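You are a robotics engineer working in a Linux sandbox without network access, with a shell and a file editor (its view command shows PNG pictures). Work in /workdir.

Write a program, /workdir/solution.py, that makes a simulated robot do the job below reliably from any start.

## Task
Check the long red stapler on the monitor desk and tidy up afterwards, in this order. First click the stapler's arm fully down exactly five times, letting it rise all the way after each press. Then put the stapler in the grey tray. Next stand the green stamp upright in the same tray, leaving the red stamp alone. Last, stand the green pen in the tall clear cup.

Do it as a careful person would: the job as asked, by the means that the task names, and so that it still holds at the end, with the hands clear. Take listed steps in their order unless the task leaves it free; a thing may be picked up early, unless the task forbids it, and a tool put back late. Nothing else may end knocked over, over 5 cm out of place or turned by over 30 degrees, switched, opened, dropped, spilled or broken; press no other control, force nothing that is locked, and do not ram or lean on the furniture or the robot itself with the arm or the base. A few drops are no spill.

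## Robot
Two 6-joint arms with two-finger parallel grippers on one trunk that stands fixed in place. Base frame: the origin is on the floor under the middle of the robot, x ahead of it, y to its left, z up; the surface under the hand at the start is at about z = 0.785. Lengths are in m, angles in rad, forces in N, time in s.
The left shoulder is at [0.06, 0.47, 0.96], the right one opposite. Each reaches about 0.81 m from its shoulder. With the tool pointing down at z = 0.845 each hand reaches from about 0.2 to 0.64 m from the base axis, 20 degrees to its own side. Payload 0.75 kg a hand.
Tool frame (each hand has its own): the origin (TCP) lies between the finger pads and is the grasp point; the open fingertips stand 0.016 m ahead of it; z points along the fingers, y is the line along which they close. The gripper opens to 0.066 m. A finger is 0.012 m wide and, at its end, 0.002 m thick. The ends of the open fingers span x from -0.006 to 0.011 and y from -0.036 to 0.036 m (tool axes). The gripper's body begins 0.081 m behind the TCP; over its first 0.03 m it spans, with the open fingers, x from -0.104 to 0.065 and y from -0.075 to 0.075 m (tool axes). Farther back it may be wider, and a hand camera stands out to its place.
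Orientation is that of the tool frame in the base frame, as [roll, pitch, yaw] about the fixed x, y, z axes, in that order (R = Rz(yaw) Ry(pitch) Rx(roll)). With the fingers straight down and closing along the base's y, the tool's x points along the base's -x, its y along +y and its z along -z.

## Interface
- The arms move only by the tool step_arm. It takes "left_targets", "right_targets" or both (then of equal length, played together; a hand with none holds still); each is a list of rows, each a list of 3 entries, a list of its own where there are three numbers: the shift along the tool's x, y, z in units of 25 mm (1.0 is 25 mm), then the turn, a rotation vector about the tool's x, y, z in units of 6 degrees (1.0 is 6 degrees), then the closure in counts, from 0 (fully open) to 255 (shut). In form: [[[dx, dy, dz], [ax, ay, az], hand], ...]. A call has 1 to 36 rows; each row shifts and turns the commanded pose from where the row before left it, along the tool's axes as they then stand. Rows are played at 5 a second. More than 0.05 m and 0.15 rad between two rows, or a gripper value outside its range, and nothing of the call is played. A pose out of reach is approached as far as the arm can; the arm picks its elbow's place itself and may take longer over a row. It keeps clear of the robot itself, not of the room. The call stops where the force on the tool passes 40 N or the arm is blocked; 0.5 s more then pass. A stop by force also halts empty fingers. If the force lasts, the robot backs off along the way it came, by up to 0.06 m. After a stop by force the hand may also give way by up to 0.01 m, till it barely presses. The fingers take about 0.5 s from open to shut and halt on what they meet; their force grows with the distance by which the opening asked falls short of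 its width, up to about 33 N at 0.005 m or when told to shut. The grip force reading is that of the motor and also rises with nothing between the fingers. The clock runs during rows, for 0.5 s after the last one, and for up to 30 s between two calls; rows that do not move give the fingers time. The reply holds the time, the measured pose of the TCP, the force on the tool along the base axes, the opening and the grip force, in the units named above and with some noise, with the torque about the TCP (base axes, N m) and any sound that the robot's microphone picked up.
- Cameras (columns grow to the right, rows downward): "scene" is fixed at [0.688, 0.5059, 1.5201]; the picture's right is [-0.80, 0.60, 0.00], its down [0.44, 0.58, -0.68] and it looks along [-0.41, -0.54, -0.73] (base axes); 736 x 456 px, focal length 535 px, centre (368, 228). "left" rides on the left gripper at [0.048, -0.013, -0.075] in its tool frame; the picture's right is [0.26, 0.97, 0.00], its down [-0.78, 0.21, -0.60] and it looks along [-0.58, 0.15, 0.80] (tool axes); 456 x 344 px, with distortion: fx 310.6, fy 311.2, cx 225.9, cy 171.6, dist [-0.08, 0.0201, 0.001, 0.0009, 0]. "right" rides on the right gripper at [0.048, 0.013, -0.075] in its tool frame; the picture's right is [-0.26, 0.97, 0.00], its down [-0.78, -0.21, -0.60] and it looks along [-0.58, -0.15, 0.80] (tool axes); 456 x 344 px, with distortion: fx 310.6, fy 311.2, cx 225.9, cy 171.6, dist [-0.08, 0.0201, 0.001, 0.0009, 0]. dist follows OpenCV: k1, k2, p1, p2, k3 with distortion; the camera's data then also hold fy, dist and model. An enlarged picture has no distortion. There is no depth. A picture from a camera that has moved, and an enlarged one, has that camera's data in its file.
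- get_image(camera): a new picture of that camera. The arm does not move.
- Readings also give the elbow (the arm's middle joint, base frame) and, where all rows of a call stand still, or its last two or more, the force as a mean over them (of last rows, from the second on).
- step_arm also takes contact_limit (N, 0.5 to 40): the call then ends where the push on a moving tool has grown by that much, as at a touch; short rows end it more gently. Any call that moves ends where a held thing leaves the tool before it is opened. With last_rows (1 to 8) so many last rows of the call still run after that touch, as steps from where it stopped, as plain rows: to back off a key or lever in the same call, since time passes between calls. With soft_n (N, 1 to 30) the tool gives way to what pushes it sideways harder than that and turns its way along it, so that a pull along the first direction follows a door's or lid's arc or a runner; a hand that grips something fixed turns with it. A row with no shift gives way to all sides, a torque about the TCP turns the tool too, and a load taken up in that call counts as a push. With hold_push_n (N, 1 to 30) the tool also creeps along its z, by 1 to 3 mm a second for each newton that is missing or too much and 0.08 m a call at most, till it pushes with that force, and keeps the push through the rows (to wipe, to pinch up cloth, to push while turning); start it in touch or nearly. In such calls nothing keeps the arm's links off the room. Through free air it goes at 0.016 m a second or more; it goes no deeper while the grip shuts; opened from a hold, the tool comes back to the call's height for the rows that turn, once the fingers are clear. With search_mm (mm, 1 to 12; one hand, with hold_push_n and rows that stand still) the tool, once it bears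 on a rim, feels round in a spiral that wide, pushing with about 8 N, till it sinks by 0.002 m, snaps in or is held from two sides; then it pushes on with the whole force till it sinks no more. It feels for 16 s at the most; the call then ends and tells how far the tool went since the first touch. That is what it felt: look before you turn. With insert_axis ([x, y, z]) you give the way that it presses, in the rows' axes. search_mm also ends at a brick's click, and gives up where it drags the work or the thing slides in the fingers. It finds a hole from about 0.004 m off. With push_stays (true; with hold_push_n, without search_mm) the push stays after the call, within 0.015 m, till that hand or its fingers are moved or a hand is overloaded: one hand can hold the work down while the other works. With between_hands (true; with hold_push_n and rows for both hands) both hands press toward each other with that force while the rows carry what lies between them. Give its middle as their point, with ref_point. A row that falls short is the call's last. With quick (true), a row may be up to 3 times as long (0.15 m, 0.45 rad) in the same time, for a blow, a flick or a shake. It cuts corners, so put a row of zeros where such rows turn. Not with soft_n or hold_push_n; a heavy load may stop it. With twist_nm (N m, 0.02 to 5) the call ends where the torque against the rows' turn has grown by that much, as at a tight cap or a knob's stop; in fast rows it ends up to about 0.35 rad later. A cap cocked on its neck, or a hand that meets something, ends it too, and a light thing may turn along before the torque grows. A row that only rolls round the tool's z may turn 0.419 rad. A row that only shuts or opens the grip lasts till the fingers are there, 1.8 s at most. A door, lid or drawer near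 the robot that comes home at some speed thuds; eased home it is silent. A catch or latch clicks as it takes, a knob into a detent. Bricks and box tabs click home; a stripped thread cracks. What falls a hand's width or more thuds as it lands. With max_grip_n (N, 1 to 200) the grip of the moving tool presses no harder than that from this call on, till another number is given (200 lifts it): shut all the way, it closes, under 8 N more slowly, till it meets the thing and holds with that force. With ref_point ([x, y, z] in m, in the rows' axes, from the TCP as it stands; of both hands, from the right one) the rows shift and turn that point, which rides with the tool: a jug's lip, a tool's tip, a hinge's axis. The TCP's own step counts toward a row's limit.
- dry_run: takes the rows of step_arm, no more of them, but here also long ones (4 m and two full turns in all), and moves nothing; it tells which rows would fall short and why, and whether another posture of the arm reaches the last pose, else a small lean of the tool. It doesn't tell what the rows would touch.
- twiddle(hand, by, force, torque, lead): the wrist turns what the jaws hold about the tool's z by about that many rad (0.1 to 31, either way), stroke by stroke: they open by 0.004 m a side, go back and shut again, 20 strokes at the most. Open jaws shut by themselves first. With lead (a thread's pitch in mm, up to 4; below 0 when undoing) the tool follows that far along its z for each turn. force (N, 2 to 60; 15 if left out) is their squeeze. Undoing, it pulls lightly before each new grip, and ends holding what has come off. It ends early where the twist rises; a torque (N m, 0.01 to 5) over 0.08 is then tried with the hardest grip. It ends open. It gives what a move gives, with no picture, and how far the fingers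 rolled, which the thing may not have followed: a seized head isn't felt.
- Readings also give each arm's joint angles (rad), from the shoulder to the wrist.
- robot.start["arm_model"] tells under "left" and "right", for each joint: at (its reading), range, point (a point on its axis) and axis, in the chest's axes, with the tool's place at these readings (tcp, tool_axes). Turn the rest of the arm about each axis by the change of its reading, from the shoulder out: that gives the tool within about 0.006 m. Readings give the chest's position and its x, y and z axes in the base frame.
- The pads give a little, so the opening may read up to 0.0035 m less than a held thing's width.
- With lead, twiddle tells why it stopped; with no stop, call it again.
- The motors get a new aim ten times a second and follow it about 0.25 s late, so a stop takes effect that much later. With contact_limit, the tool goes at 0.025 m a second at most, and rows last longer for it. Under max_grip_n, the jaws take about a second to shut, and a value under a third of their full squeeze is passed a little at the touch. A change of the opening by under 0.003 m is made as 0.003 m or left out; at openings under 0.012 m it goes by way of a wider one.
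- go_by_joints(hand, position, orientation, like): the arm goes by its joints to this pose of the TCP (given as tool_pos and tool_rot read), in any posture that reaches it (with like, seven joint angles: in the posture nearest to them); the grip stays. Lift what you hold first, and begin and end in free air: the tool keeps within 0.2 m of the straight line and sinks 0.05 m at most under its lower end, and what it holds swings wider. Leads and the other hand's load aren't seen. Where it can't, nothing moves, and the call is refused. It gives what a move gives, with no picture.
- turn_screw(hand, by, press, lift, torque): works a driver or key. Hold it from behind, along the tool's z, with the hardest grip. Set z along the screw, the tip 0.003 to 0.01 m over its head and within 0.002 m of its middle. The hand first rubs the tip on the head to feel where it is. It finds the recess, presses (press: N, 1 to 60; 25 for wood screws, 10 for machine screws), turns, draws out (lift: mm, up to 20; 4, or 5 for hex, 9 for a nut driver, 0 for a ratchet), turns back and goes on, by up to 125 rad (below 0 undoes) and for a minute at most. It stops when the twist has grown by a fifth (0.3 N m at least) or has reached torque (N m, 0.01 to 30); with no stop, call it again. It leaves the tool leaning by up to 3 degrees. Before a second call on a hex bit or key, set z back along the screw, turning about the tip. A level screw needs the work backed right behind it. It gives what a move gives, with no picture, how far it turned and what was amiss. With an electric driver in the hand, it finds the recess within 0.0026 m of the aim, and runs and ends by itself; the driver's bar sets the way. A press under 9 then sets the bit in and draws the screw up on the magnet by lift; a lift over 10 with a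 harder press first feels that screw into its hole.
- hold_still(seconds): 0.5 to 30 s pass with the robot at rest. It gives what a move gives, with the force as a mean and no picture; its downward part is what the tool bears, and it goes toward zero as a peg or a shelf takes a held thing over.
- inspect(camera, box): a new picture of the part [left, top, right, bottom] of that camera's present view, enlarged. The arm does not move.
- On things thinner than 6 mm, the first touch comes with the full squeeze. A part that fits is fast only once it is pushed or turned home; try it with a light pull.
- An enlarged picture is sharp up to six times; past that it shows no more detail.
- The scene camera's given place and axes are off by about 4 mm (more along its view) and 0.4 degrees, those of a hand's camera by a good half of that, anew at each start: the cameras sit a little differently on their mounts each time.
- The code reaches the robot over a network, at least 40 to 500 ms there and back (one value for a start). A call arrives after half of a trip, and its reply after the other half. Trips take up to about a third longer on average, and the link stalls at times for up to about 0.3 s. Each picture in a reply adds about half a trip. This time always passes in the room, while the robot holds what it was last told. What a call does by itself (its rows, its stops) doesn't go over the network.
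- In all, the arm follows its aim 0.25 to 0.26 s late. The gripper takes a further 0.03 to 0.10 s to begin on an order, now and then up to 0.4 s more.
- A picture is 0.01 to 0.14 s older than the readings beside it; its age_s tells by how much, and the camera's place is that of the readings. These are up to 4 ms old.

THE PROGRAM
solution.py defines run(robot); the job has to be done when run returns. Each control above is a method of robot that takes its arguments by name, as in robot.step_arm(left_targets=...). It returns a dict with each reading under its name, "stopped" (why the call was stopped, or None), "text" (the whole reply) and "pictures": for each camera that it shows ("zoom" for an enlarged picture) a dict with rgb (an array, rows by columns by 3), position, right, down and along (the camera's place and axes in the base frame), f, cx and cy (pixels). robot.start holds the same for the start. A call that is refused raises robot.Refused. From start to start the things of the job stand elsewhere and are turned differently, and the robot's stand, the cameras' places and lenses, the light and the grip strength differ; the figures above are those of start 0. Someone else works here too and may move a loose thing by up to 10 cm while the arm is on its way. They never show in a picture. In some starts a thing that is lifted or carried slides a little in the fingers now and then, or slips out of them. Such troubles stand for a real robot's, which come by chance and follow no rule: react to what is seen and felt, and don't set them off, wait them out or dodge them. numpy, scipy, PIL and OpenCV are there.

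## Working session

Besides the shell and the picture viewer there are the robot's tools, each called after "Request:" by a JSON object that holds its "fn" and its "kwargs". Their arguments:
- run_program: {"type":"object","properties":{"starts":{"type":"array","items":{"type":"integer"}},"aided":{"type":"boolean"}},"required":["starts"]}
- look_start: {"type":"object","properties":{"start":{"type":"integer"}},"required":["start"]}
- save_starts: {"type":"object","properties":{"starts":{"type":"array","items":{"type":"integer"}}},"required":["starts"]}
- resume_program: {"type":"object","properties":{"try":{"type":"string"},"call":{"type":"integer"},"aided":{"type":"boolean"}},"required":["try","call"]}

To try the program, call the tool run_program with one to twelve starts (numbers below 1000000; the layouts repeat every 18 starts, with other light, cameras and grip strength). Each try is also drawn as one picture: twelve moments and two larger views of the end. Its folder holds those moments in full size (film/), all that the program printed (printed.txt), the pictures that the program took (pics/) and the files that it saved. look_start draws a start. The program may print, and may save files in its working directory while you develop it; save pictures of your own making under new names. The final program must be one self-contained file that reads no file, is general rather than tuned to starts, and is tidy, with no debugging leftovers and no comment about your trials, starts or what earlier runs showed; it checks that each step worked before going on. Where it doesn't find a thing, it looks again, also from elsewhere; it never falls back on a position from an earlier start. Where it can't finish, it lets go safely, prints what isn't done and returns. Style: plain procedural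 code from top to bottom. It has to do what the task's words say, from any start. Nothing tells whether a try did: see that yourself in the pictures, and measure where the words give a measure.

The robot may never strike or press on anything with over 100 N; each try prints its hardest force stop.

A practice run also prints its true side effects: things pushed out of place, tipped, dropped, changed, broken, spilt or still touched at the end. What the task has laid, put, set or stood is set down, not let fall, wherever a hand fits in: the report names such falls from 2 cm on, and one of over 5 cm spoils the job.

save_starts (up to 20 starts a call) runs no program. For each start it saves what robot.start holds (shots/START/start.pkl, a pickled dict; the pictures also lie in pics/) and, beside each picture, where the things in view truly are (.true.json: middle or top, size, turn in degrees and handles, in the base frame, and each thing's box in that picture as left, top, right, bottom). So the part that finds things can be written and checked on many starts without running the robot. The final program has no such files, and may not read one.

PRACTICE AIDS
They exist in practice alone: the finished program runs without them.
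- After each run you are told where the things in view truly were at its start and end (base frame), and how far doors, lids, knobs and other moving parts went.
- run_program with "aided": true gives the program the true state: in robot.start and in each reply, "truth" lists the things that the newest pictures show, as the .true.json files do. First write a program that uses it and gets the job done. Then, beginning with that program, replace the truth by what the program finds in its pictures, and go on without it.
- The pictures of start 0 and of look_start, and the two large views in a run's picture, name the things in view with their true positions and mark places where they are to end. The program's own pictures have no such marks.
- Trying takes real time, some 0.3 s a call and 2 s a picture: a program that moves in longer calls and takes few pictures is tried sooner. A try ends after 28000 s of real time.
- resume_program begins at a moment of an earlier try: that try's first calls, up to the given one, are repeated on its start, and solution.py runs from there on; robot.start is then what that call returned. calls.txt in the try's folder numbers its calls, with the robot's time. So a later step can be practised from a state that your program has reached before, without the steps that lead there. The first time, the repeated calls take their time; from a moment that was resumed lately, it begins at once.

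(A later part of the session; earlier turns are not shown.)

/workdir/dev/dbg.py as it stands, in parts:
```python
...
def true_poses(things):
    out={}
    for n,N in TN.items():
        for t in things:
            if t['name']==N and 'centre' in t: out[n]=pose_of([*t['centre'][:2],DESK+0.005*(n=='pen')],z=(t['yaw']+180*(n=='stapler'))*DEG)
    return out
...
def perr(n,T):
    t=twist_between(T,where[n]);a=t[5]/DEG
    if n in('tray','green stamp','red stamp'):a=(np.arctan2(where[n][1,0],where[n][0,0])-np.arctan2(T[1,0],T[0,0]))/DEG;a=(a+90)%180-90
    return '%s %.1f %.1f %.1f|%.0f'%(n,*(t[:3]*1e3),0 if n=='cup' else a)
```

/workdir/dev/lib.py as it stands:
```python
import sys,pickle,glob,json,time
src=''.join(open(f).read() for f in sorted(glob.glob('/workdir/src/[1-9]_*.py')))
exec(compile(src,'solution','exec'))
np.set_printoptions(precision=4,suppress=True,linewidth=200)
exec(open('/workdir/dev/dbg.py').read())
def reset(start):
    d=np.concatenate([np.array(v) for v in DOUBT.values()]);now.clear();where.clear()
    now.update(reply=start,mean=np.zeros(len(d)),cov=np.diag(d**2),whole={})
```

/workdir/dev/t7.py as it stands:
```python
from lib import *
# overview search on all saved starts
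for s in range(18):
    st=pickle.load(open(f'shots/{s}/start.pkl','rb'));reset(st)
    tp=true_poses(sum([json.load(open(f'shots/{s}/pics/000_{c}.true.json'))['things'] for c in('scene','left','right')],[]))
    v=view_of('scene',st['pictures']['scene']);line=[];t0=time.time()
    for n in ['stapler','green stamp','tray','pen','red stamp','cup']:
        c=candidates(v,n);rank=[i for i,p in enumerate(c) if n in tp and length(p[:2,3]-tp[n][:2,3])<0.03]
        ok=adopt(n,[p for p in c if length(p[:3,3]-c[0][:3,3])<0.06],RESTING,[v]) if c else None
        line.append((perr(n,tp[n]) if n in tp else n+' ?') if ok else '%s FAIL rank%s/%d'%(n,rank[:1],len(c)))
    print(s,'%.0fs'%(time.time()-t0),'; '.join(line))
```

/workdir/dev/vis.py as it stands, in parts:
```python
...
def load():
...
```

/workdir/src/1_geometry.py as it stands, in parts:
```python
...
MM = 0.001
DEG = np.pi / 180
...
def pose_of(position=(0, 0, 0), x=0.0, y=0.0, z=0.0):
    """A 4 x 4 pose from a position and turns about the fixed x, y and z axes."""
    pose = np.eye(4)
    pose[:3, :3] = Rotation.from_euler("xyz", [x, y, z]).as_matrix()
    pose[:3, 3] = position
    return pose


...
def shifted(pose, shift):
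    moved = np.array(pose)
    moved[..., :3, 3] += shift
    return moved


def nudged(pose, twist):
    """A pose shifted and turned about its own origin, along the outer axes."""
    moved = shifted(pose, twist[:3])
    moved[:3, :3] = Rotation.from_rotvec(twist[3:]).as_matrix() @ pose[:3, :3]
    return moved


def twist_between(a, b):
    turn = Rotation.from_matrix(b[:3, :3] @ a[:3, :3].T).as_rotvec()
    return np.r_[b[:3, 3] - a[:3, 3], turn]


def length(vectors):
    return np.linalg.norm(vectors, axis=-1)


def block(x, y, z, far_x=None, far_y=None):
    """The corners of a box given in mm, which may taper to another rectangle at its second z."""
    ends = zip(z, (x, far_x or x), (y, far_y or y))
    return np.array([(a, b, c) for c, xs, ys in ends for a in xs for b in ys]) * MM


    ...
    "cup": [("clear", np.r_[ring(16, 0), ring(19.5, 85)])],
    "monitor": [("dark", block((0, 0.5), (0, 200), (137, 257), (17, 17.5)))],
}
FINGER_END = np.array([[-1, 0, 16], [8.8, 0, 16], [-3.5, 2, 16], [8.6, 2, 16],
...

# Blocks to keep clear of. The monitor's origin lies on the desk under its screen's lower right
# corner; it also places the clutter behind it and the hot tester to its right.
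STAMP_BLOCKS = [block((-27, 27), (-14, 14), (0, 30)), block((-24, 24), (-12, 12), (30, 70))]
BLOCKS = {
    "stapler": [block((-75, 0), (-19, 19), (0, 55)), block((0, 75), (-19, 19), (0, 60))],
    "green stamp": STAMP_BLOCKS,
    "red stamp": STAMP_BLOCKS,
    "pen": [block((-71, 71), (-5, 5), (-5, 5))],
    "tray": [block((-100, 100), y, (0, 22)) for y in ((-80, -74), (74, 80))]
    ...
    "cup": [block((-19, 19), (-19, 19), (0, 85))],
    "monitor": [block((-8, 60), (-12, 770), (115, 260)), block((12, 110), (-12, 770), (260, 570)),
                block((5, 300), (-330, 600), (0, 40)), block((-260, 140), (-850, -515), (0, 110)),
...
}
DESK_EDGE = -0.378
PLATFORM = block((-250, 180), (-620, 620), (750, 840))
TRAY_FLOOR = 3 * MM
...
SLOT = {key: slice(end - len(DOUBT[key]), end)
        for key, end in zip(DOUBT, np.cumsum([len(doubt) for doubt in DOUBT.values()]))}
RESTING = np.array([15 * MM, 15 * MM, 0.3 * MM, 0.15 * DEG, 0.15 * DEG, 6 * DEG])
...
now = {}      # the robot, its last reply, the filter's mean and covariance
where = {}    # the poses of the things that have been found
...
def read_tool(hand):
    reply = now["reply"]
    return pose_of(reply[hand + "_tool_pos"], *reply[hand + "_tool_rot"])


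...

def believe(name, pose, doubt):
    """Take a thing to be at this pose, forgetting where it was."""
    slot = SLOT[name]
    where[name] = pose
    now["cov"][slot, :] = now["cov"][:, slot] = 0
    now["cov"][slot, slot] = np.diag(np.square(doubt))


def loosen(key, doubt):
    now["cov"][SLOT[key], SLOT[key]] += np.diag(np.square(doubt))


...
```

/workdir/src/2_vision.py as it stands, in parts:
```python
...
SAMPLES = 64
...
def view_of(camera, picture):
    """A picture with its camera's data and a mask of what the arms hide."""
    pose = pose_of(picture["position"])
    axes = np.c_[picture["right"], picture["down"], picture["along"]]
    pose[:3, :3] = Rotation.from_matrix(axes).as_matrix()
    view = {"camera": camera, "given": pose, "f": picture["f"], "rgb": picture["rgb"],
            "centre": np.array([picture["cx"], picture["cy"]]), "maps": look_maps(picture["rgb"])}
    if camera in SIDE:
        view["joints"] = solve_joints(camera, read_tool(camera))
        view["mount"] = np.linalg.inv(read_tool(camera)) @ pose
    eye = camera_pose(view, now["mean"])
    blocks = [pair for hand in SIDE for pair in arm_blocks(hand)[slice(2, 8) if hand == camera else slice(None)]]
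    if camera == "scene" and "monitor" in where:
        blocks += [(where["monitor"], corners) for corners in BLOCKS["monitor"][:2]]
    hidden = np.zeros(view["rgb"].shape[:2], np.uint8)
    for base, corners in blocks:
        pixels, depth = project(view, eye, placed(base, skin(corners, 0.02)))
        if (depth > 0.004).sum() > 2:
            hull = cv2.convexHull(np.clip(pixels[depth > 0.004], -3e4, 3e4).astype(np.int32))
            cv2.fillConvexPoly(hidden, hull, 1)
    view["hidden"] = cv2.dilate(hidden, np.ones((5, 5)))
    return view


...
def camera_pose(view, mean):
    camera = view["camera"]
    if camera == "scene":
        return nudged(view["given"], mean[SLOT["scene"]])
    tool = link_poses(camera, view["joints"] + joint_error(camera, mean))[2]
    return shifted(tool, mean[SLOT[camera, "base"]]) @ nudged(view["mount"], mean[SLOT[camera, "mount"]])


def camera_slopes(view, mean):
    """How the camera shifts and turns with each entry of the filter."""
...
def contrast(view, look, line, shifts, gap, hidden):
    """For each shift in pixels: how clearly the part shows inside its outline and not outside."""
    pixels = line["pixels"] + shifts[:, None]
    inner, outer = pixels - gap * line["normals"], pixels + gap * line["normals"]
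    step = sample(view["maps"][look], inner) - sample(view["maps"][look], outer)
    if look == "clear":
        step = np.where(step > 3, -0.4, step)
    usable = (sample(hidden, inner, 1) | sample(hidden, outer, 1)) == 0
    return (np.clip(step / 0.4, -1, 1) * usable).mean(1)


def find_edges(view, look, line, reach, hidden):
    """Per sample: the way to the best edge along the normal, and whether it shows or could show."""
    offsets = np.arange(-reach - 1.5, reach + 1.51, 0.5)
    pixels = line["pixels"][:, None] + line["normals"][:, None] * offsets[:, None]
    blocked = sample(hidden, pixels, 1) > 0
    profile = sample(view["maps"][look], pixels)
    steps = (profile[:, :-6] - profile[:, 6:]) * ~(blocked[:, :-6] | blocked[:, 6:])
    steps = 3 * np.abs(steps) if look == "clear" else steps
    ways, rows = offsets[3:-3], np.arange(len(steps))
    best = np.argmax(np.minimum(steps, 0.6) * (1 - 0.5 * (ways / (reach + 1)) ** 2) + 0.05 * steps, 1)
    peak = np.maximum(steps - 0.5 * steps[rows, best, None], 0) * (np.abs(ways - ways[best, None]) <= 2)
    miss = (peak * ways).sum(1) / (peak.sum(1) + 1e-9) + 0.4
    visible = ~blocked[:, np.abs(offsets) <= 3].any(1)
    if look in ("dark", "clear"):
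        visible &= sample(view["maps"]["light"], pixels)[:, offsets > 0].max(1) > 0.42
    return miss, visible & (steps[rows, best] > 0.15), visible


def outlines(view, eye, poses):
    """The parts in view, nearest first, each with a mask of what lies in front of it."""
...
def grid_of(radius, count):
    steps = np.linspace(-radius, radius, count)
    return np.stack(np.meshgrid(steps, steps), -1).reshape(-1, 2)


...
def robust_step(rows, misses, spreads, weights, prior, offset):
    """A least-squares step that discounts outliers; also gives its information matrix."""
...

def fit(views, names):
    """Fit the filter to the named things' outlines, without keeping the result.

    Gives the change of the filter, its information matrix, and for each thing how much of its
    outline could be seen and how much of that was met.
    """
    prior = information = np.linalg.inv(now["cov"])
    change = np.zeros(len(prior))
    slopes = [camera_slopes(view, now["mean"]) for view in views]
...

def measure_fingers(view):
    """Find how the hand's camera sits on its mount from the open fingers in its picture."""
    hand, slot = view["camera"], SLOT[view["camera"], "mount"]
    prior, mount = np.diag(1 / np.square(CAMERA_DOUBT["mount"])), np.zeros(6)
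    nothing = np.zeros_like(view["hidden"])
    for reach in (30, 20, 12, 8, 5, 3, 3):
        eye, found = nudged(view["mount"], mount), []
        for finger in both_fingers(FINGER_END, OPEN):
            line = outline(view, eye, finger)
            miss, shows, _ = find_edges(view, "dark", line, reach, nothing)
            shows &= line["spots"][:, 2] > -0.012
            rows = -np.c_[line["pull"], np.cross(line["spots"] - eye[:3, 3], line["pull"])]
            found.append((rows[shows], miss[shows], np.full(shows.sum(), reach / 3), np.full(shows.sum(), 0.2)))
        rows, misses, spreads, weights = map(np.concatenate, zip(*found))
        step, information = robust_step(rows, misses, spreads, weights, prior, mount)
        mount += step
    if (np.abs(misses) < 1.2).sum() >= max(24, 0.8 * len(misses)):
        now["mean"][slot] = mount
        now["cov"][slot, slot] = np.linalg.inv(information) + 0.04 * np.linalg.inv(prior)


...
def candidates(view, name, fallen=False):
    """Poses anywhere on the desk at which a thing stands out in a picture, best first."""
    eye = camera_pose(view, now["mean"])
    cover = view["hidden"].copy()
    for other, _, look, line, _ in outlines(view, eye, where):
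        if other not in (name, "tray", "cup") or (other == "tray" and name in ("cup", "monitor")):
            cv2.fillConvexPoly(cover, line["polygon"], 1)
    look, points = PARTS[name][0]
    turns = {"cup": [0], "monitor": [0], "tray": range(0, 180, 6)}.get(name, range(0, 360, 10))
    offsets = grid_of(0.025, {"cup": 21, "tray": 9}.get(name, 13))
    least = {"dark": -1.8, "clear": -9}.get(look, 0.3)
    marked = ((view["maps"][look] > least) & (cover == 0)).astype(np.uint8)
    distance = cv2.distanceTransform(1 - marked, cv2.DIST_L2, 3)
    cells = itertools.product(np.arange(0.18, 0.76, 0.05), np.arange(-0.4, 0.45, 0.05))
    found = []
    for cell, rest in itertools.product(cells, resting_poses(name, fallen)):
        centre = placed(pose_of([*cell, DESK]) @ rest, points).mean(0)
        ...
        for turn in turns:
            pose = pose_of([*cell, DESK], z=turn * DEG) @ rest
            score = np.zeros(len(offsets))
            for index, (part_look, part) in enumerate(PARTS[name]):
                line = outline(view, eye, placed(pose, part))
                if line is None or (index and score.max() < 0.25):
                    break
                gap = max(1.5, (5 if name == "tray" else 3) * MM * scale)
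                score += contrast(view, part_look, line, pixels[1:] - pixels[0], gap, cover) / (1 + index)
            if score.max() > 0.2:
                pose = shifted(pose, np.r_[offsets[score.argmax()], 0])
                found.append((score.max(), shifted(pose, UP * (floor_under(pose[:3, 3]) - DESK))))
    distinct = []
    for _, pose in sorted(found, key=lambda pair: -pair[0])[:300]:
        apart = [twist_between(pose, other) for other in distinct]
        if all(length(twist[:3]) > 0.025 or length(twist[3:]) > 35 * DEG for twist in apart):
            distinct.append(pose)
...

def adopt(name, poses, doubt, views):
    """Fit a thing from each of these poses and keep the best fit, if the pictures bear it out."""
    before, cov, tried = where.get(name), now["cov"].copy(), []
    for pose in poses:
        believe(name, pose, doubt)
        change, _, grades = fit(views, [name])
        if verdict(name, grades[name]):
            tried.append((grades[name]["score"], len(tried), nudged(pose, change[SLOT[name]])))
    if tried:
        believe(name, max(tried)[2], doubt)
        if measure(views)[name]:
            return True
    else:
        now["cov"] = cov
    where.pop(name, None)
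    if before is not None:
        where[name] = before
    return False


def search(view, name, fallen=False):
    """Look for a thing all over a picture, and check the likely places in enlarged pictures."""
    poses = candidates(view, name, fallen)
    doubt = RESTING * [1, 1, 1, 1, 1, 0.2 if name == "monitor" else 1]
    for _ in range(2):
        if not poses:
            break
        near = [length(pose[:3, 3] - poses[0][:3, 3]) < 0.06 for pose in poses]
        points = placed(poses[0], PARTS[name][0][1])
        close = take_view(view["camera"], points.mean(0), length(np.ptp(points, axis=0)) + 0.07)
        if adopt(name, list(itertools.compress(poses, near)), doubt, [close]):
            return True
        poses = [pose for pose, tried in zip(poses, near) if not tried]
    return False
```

```bash
cd /workdir && python3 - <<'E'
p='src/1_geometry.py';s=open(p).read()
s=s.replace('''    "monitor": [("dark", block((0, 0.5), (0, 200), (137, 257), (17, 17.5)))],
''','')
s=s.replace('''# Blocks to keep clear of. The monitor's origin lies on the desk under its screen's lower right
# corner; it also places the clutter behind it and the hot tester to its right.
''','''# Blocks to keep clear of.
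''')
a=s.index('    "monitor": [block(');b=s.index('}\nDESK_EDGE')
s=s[:a]+s[b:]
s=s.replace('DESK_EDGE = -0.378\n','')
s=s.replace('''def believe(name, pose, doubt):
    """Take a thing to be at this pose, forgetting where it was."""
    slot = SLOT[name]
    where[name] = pose
    now["cov"][slot, :] = now["cov"][:, slot] = 0
    now["cov"][slot, slot] = np.diag(np.square(doubt))
''','''def believe(name, pose, doubt, axes=np.eye(3)):
    """Take a thing to be at this pose, forgetting where it was."""
    slot, spread = SLOT[name], np.kron(np.eye(2), axes) * doubt
    where[name] = pose
    now["cov"][slot, :] = now["cov"][:, slot] = 0
    now["cov"][slot, slot] = spread @ spread.T
''')
open(p,'w').write(s)

p='src/2_vision.py';s=open(p).read()
s=s.replace('''    if camera == "scene" and "monitor" in where:
        blocks += [(where["monitor"], corners) for corners in BLOCKS["monitor"][:2]]
''','')
a=s.index('def fit(views');b=s.index('def measure_fingers')
s=s[:a]+'''def fit(view, names):
    """Fit the filter to the named things' outlines, without keeping the result.

    Gives the change of the filter, its information matrix, and for each thing how much of its
    outline could be seen and how much of that was met.
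    """
    prior = information = np.linalg.inv(now["cov"])
    change = np.zeros(len(prior))
    slopes = camera_slopes(view, now["mean"])
    for sweep in range(8):
        poses = {name: nudged(pose, change[SLOT[name]]) for name, pose in where.items()}
        eye = camera_pose(view, now["mean"] + change)
        found, grades = [], {name: {"seen": 0, "met": 0, "score": 0} for name in names}
        for name, index, look, line, cover in outlines(view, eye, poses):
            if name not in names:
                continue
            pull, spots, scale = line["pull"], line["spots"], line["scale"]
            rows = -np.c_[pull, np.cross(spots - eye[:3, 3], pull)] @ slopes
            rows[:, SLOT[name]] = np.c_[pull, np.cross(spots - poses[name][:3, 3], pull)]
            doubt = min(np.sqrt(((rows @ now["cov"]) * rows).sum(1).max()), 0.02 * scale, 25)
            tolerance = max(1.3, (2.0 if name == "tray" else 1.2) * MM * scale)
            reach = max(2.5 * doubt * 0.55 ** sweep, 2 * tolerance)
            miss, shows, visible = find_edges(view, look, line, round(reach), cover)
            if sweep == 0 and reach > 8:
                shifts = grid_of(reach, 25)
                score = contrast(view, look, line, shifts, reach / 12 + 1, cover).mean(1)
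                miss = line["normals"] @ shifts[np.argmax(score - 0.1 * (length(shifts) / reach) ** 2)]
                shows, reach = np.full(SAMPLES, index == 0 and score.max() > 0.25), reach / 2
            weight = np.full(SAMPLES, 0.08 if name == "tray" or index else 0.2)
            found.append((rows[shows], miss[shows], np.full(shows.sum(), reach / 4), weight[shows]))
            stands_out = contrast(view, look, line, np.zeros((1, 2)), tolerance + 0.7, cover)[0] > 0.25
            met = (shows & stands_out & (np.abs(miss) < tolerance)).mean()
            grades[name]["score"] += 2 * met - visible.mean()
            if index == 0 and visible.any():
                grades[name].update(seen=visible.mean(), met=met / visible.mean())
        if found:
            step, information = robust_step(*map(np.concatenate, zip(*found)), prior, change)
            change = change + step
    return change, information, grades


def verdict(name, grade):
    """True where a thing is seen in its place, False where it is seen not to be, else None."""
    if grade["seen"] < (0.6 if name == "cup" else 0.4):
        return None
    return True if grade["met"] >= 0.65 else False if grade["met"] < 0.45 else None


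def measure(view):
    """Update the filter with a picture; gives the verdict on each thing."""
    for name in where:
        loosen(name, RESTING * [0.015, 0.015, 0, 0, 0, 0.02])
    names, verdicts = list(where), {}
    while names:
        change, information, grades = fit(view, names)
        verdicts.update({name: verdict(name, grades[name]) for name in names})
        wrong = [name for name in names if grades[name]["seen"] > 0 and grades[name]["met"] < 0.6]
        if not wrong:
            now["cov"] = np.linalg.inv(information)
            for name in where:
                where[name] = nudged(where[name], change[SLOT[name]])
            now["mean"][:SLOT["stapler"].start] += change[:SLOT["stapler"].start]
            break
        names.remove(min(wrong, key=lambda name: grades[name]["met"]))
    return verdicts


'''+s[b:]
s=s.replace('''    """For each shift in pixels: how clearly the part shows inside its outline and not outside."""''','''    """Per shift in pixels and sample: how clearly the part shows inside its outline and not outside."""''')
s=s.replace('''    return (np.clip(step / 0.4, -1, 1) * usable).mean(1)''','''    return np.clip(step / 0.4, -1, 1) * usable''')
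s=s.replace('''pixels[1:] - pixels[0], gap, cover) / (1 + index)''','''pixels[1:] - pixels[0], gap, cover).mean(1) / (1 + index)''')
s=s.replace('''    steps = 3 * np.abs(steps) if look == "clear" else steps
''','''    steps = 2 * steps if look == "clear" else steps
''')
s=s.replace('''(other == "tray" and name in ("cup", "monitor"))''','''(other, name) == ("tray", "cup")''')
s=s.replace('''{"cup": [0], "monitor": [0], "tray"''','''{"cup": [0], "tray"''')
s=s.replace('def adopt(name, poses, doubt, views)','def adopt(name, poses, doubt, view)').replace('fit(views, [name])','fit(view, [name])').replace('measure(views)[name]','measure(view)[name]')
s=s.replace('''    doubt = RESTING * [1, 1, 1, 1, 1, 0.2 if name == "monitor" else 1]
''','').replace('''near)), doubt, [close])''','''near)), RESTING, close)''')
open(p,'w').write(s)
E
sed -i 's/RESTING,\[v\])/RESTING,v)/' dev/t7.py
cat > dev/t13.py <<'E'
from lib import *
CF=pickle.load(open('dev/camfit2.pkl','rb'))
_fit=fit;last={}
def fit(v,n):
    r=_fit(v,n);last.update(r[2]);return r
for s in [int(a) for a in sys.argv[1:]] or [0,1,5,8,11,14]:
    st,out=pickle.load(open(f'runs/005_start{s}/data.pkl','rb'));reset(st)
    tp=true_poses(st['truth']+sum([o[3] for o in out],[]))
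    v=view_of('scene',st['pictures']['scene'])
    for n,i in [('stapler',1),('green stamp',2),('tray',5),('pen',3),('red stamp',0),('cup',4)]:
        c=candidates(v,n);z=view_of('scene',out[i][1]);z['hidden'][:]=0
        ok=c and adopt(n,[p for p in c if length(p[:3,3]-c[0][:3,3])<0.06],RESTING,z)
        print(n,ok,{k:round(float(x),2) for k,x in last.get(n,{}).items()},end='; ')
    print();first=set()
    for i,o in enumerate(out):
        if i<6:continue
        h=o[0];now['reply']=o[2];v=view_of(h,o[1])
        if h not in first:
            first.add(h);measure_fingers(v);print(' mount',now['mean'][SLOT[h,'mount']]*[1e3,1e3,1e3,57,57,57],np.sqrt(np.diag(now['cov'])[SLOT[h,'mount']])*[1e3,1e3,1e3,57,57,57]);v=view_of(h,o[1])
        def err():
            if (s,i) not in CF:return ''
            x=CF[s,i][0];c=read_tool(h)[:3,3];T=nudged(pose_of(c),x)@pose_of(-c)@v['given']
            off=np.mean([where[n][:3,3]-tp[n][:3,3] for n in where],0)
            E=shifted(camera_pose(v,now['mean']),-off);m=np.linalg.inv(v['mount']);t=twist_between(T@m,E@m)
            return '%.1f %.1f %.1f mm %.1f deg'%(*t[:3]*1e3,length(t[3:])/DEG)
        e0=err();last.clear();t0=time.time();r=measure(v)
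        if i in(6,7,8,9,10,14,19,20,21,22,23,28,33):print(s,i,h,'%.1fs'%(time.time()-t0),e0,'|',' '.join('%s:%s%.0f/%.0f'%(n[:3],{True:'+',False:'-',None:'?'}[r[n]],last[n]['met']*100,last[n]['seen']*100) for n in r if last[n]['seen']))
    print([perr(n,tp[n]) for n in where])
E
python3 dev/t13.py 0 8 11
```

```text
stapler True {}; green stamp True {}; tray True {}; pen True {}; red stamp True {}; cup True {}; 
 mount [ 1.0039 -2.9617  1.5388  0.0542  0.0337  0.0212] [0.5151 0.5578 0.6371 0.1885 0.1972 0.168 ]Traceback (most recent call last):
  File "/workdir/dev/t13.py", line 27, in <module>
    if i in(6,7,8,9,10,14,19,20,21,22,23,28,33):print(s,i,h,'%.1fs'%(time.time()-t0),e0,'|',' '.join('%s:%s%.0f/%.0f'%(n[:3],{True:'+',False:'-',None:'?'}[r[n]],last[n]['met']*100,last[n]['seen']*100) for n in r if last[n]['seen']))
                                                                                            ~~~~~~~~^^^^^^^^^^^^^^^^^^^^^^^^^^^^^^^^^^^^^^^^^^^^^^^^^^^^^^^^^^^^^^^^^^^^^^^^^^^^^^^^^^^^^^^^^^^^^^^^^^^^^^^^^^^^^^^^^^^^^^^^^^^^^^^^^^^
  File "/workdir/dev/t13.py", line 27, in <genexpr>
    if i in(6,7,8,9,10,14,19,20,21,22,23,28,33):print(s,i,h,'%.1fs'%(time.time()-t0),e0,'|',' '.join('%s:%s%.0f/%.0f'%(n[:3],{True:'+',False:'-',None:'?'}[r[n]],last[n]['met']*100,last[n]['seen']*100) for n in r if last[n]['seen']))
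                                                                                                                                                                                                                       ~~~~^^^
KeyError: 'stapler'
```

```bash
cd /workdir && sed -i 's/^for s in \[int/import lib;lib.fit=fit\nfor s in [int/' dev/t13.py && python3 dev/t13.py 0 8 11
```

```text
stapler True {'seen': 1.0, 'met': 1.0, 'score': 1.52}; green stamp True {'seen': 1.0, 'met': 0.91, 'score': 1.33}; tray True {'seen': 1.0, 'met': 0.94, 'score': 0.88}; pen True {'seen': 1.0, 'met': 0.81, 'score': 1.02}; red stamp True {'seen': 0.67, 'met': 1.0, 'score': 0.81}; cup True {'seen': 1.0, 'met': 0.89, 'score': 0.78}; 
 mount [ 1.0039 -2.9617  1.5388  0.0542  0.0337  0.0212] [0.5151 0.5578 0.6371 0.1885 0.1972 0.168 ]
0 6 left 0.1s -3.7 2.0 0.6 mm 4.4 deg | sta:?100/31 gre:?100/28 pen:+80/72 red:+100/100 cup:+83/98
0 7 left 0.0s -2.2 1.8 -1.1 mm 0.5 deg | sta:+100/48 gre:+100/48 pen:+94/100 cup:+97/100
0 8 left 0.0s -1.2 0.5 -0.5 mm 0.3 deg | sta:+100/86 gre:+100/100 tra:+81/41 pen:?84/30 cup:+77/69
0 9 left 0.1s -4.8 -4.3 -3.1 mm 1.5 deg | sta:+100/59 gre:+100/100 pen:?85/31 red:?100/28 cup:+97/100
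0 10 left 0.0s 0.5 2.7 0.7 mm 0.7 deg | sta:+100/59 gre:+100/58 pen:+92/100 cup:+100/100
0 14 left 0.1s -0.1 0.8 0.2 mm 0.2 deg | sta:+100/55 gre:+100/100 pen:+85/41 red:+100/47 cup:?100/38
0 19 left 0.0s 2.1 0.3 1.1 mm 0.6 deg | sta:+100/55 gre:?100/20 pen:+94/100 red:+100/100 cup:+88/100
 mount [ 3.2591  1.7233 -2.5045 -0.0238  0.0192  0.0185] [0.5252 0.5655 0.6641 0.1874 0.1966 0.1668]
0 20 right 0.1s -0.6 -0.2 -0.8 mm 4.6 deg | sta:+100/91 gre:+100/100 tra:?100/17 pen:+83/100 red:+100/100 cup:?91/53
0 21 right 0.1s -2.7 2.4 0.4 mm 0.4 deg | sta:?100/36 gre:+100/100 tra:?100/39
0 22 right 0.1s -2.8 1.3 2.0 mm 0.6 deg | sta:+100/83 gre:+100/100 tra:?100/38 pen:?57/22 red:+100/100
0 23 right 0.1s -2.8 0.0 1.2 mm 0.5 deg | sta:+100/100 gre:+100/66 tra:?88/12 pen:+78/100 red:+100/100 cup:+89/100
0 28 right 0.1s -2.3 -0.4 -1.7 mm 0.7 deg | sta:+100/48 gre:+100/100 tra:?100/12
0 33 right 0.1s -1.0 -1.1 1.6 mm 0.2 deg | sta:+100/86 gre:+100/100 tra:?100/39 cup:?100/41
['stapler -0.3 -0.2 0.0|0', 'green stamp -0.1 -0.4 0.2|-0', 'tray 0.2 -0.3 -0.2|-0', 'pen 1.8 1.0 -0.1|0', 'red stamp 0.7 -0.0 -0.3|-1', 'cup 0.2 -0.4 0.4|0']
stapler True {'seen': 1.0, 'met': 1.0, 'score': 1.25}; green stamp True {'seen': 1.0, 'met': 1.0, 'score': 1.36}; tray True {'seen': 1.0, 'met': 0.86, 'score': 0.72}; pen True {'seen': 1.0, 'met': 0.86, 'score': 1.17}; red stamp True {'seen': 0.53, 'met': 1.0, 'score': 0.61}; cup True {'seen': 1.0, 'met': 0.98, 'score': 0.97}; 
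 mount [-2.9354  0.269   3.6853  0.0779  0.003  -0.1054] [0.5016 0.5448 0.6479 0.1889 0.1963 0.1707]
8 6 left 0.1s -3.0 -5.2 0.2 mm 1.4 deg | sta:+100/80 gre:+100/100 red:?100/27 cup:+81/100
8 7 left 0.1s -0.3 1.2 0.2 mm 0.5 deg | sta:+100/48 gre:+100/100 tra:?100/2 pen:?100/11
8 8 left 0.1s -0.6 -1.5 0.5 mm 0.3 deg | sta:+100/89 tra:?100/2 pen:+100/56 red:+100/62 cup:+79/95
8 9 left 0.1s -0.3 -1.7 -0.9 mm 0.4 deg | sta:+100/78 gre:+100/100 pen:?71/11 cup:?97/47
8 10 left 0.0s -0.1 -0.5 0.1 mm 0.4 deg | sta:+100/100 gre:+100/59 tra:+84/97 cup:?100/20
8 14 left 0.0s 0.9 -0.3 0.4 mm 0.4 deg | sta:+100/70 gre:+100/100 tra:?100/9 cup:?100/52
8 19 left 0.1s -1.2 -0.2 0.3 mm 0.3 deg | sta:+100/100 gre:+100/100 tra:+97/47 pen:?87/36 cup:?100/39
 mount [ 1.4074  2.0693 -1.2146 -0.084   0.0142  0.0763] [0.5141 0.5574 0.6529 0.187  0.1961 0.1663]
8 20 right 0.1s 5.9 -9.9 -3.5 mm 5.7 deg | sta:+100/95 gre:+100/100 tra:?100/33
8 21 right 0.0s 2.1 5.7 6.4 mm 1.3 deg | sta:+100/73 tra:?100/20
8 22 right 0.1s 2.0 -1.0 1.0 mm 0.4 deg | sta:+100/100 gre:+100/47 tra:?100/31 pen:+86/100 red:+100/100 cup:+100/100
8 23 right 0.0s -1.2 1.8 -2.4 mm 2.2 deg | sta:+100/55 tra:+76/52
8 28 right 0.0s 5.1 -0.7 1.6 mm 1.4 deg | sta:+100/59 tra:+70/67
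8 33 right 0.1s 1.8 -0.8 0.9 mm 0.6 deg | sta:+91/52 gre:+100/100 tra:?100/8 red:+100/100 cup:+91/88
['stapler 3.8 3.9 -0.3|1', 'green stamp 4.5 5.5 0.4|1', 'tray 6.3 3.5 -0.3|1', 'pen 2.0 3.8 -0.1|-0', 'red stamp 1.6 5.3 0.1|0', 'cup 2.4 4.8 0.2|0']
stapler True {'seen': 1.0, 'met': 1.0, 'score': 1.22}; green stamp True {'seen': 1.0, 'met': 1.0, 'score': 1.36}; tray True {'seen': 1.0, 'met': 0.98, 'score': 0.97}; pen False {'seen': 1.0, 'met': 0.0, 'score': -1.0}; red stamp True {'seen': 1.0, 'met': 1.0, 'score': 1.47}; cup True {'seen': 0.77, 'met': 0.88, 'score': 0.58}; 
 mount [-0.5038  2.6627 -0.6457 -0.0371 -0.019  -0.0464] [0.5084 0.5592 0.6568 0.1876 0.1965 0.1661]
11 6 left 0.1s  | sta:?100/19 red:+100/77
11 7 left 0.0s 8.1 2.0 3.1 mm 1.9 deg | sta:+100/100 gre:+100/75 tra:+100/45
11 8 left 0.0s 1.9 1.3 -0.3 mm 0.8 deg | sta:+94/100 gre:+100/100 tra:?96/39 red:?100/17
11 9 left 0.0s 4.2 0.4 1.6 mm 0.9 deg | sta:+97/100 tra:+100/73
11 10 left 0.0s 0.6 1.2 1.5 mm 0.4 deg | sta:+100/75 gre:+100/78 tra:?100/30
11 14 left 0.0s 1.1 2.2 3.1 mm 0.7 deg | sta:+100/92 gre:+100/89 tra:?100/12 red:+100/64 cup:+94/78
11 19 left 0.1s 1.9 3.2 1.9 mm 0.7 deg | sta:+100/100 gre:+100/100 tra:?88/25 red:+100/64 cup:?73/52
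 mount [-1.1647 -0.3955  0.1812 -0.0044 -0.0034  0.0122] [0.5177 0.5562 0.7691 0.1947 0.1963 0.1846]
11 20 right 0.1s -0.9 -8.2 2.1 mm 4.5 deg | sta:+100/83 gre:+100/84 tra:?100/30
11 21 right 0.1s 0.2 -5.4 -0.1 mm 1.4 deg | sta:+100/100 gre:+100/100 tra:+87/47
11 22 right 0.0s 0.9 -0.9 1.9 mm 0.4 deg | sta:+100/83 gre:+100/97 tra:?100/36
11 23 right 0.1s 2.0 0.7 2.3 mm 0.3 deg | sta:+100/92 gre:+100/100 tra:?100/38 red:+100/77
11 28 right 0.0s -0.8 -2.8 1.1 mm 1.2 deg | sta:?68/34 tra:+97/48
11 33 right 0.0s 0.2 1.7 0.8 mm 0.5 deg | sta:+100/55 gre:+100/100 tra:?100/22
['stapler -0.1 -0.1 0.3|-0', 'green stamp -0.3 0.0 0.2|-0', 'tray -0.1 -0.5 -0.2|1', 'red stamp -0.5 0.1 -0.3|-1', 'cup 0.1 -0.3 0.1|0']
```

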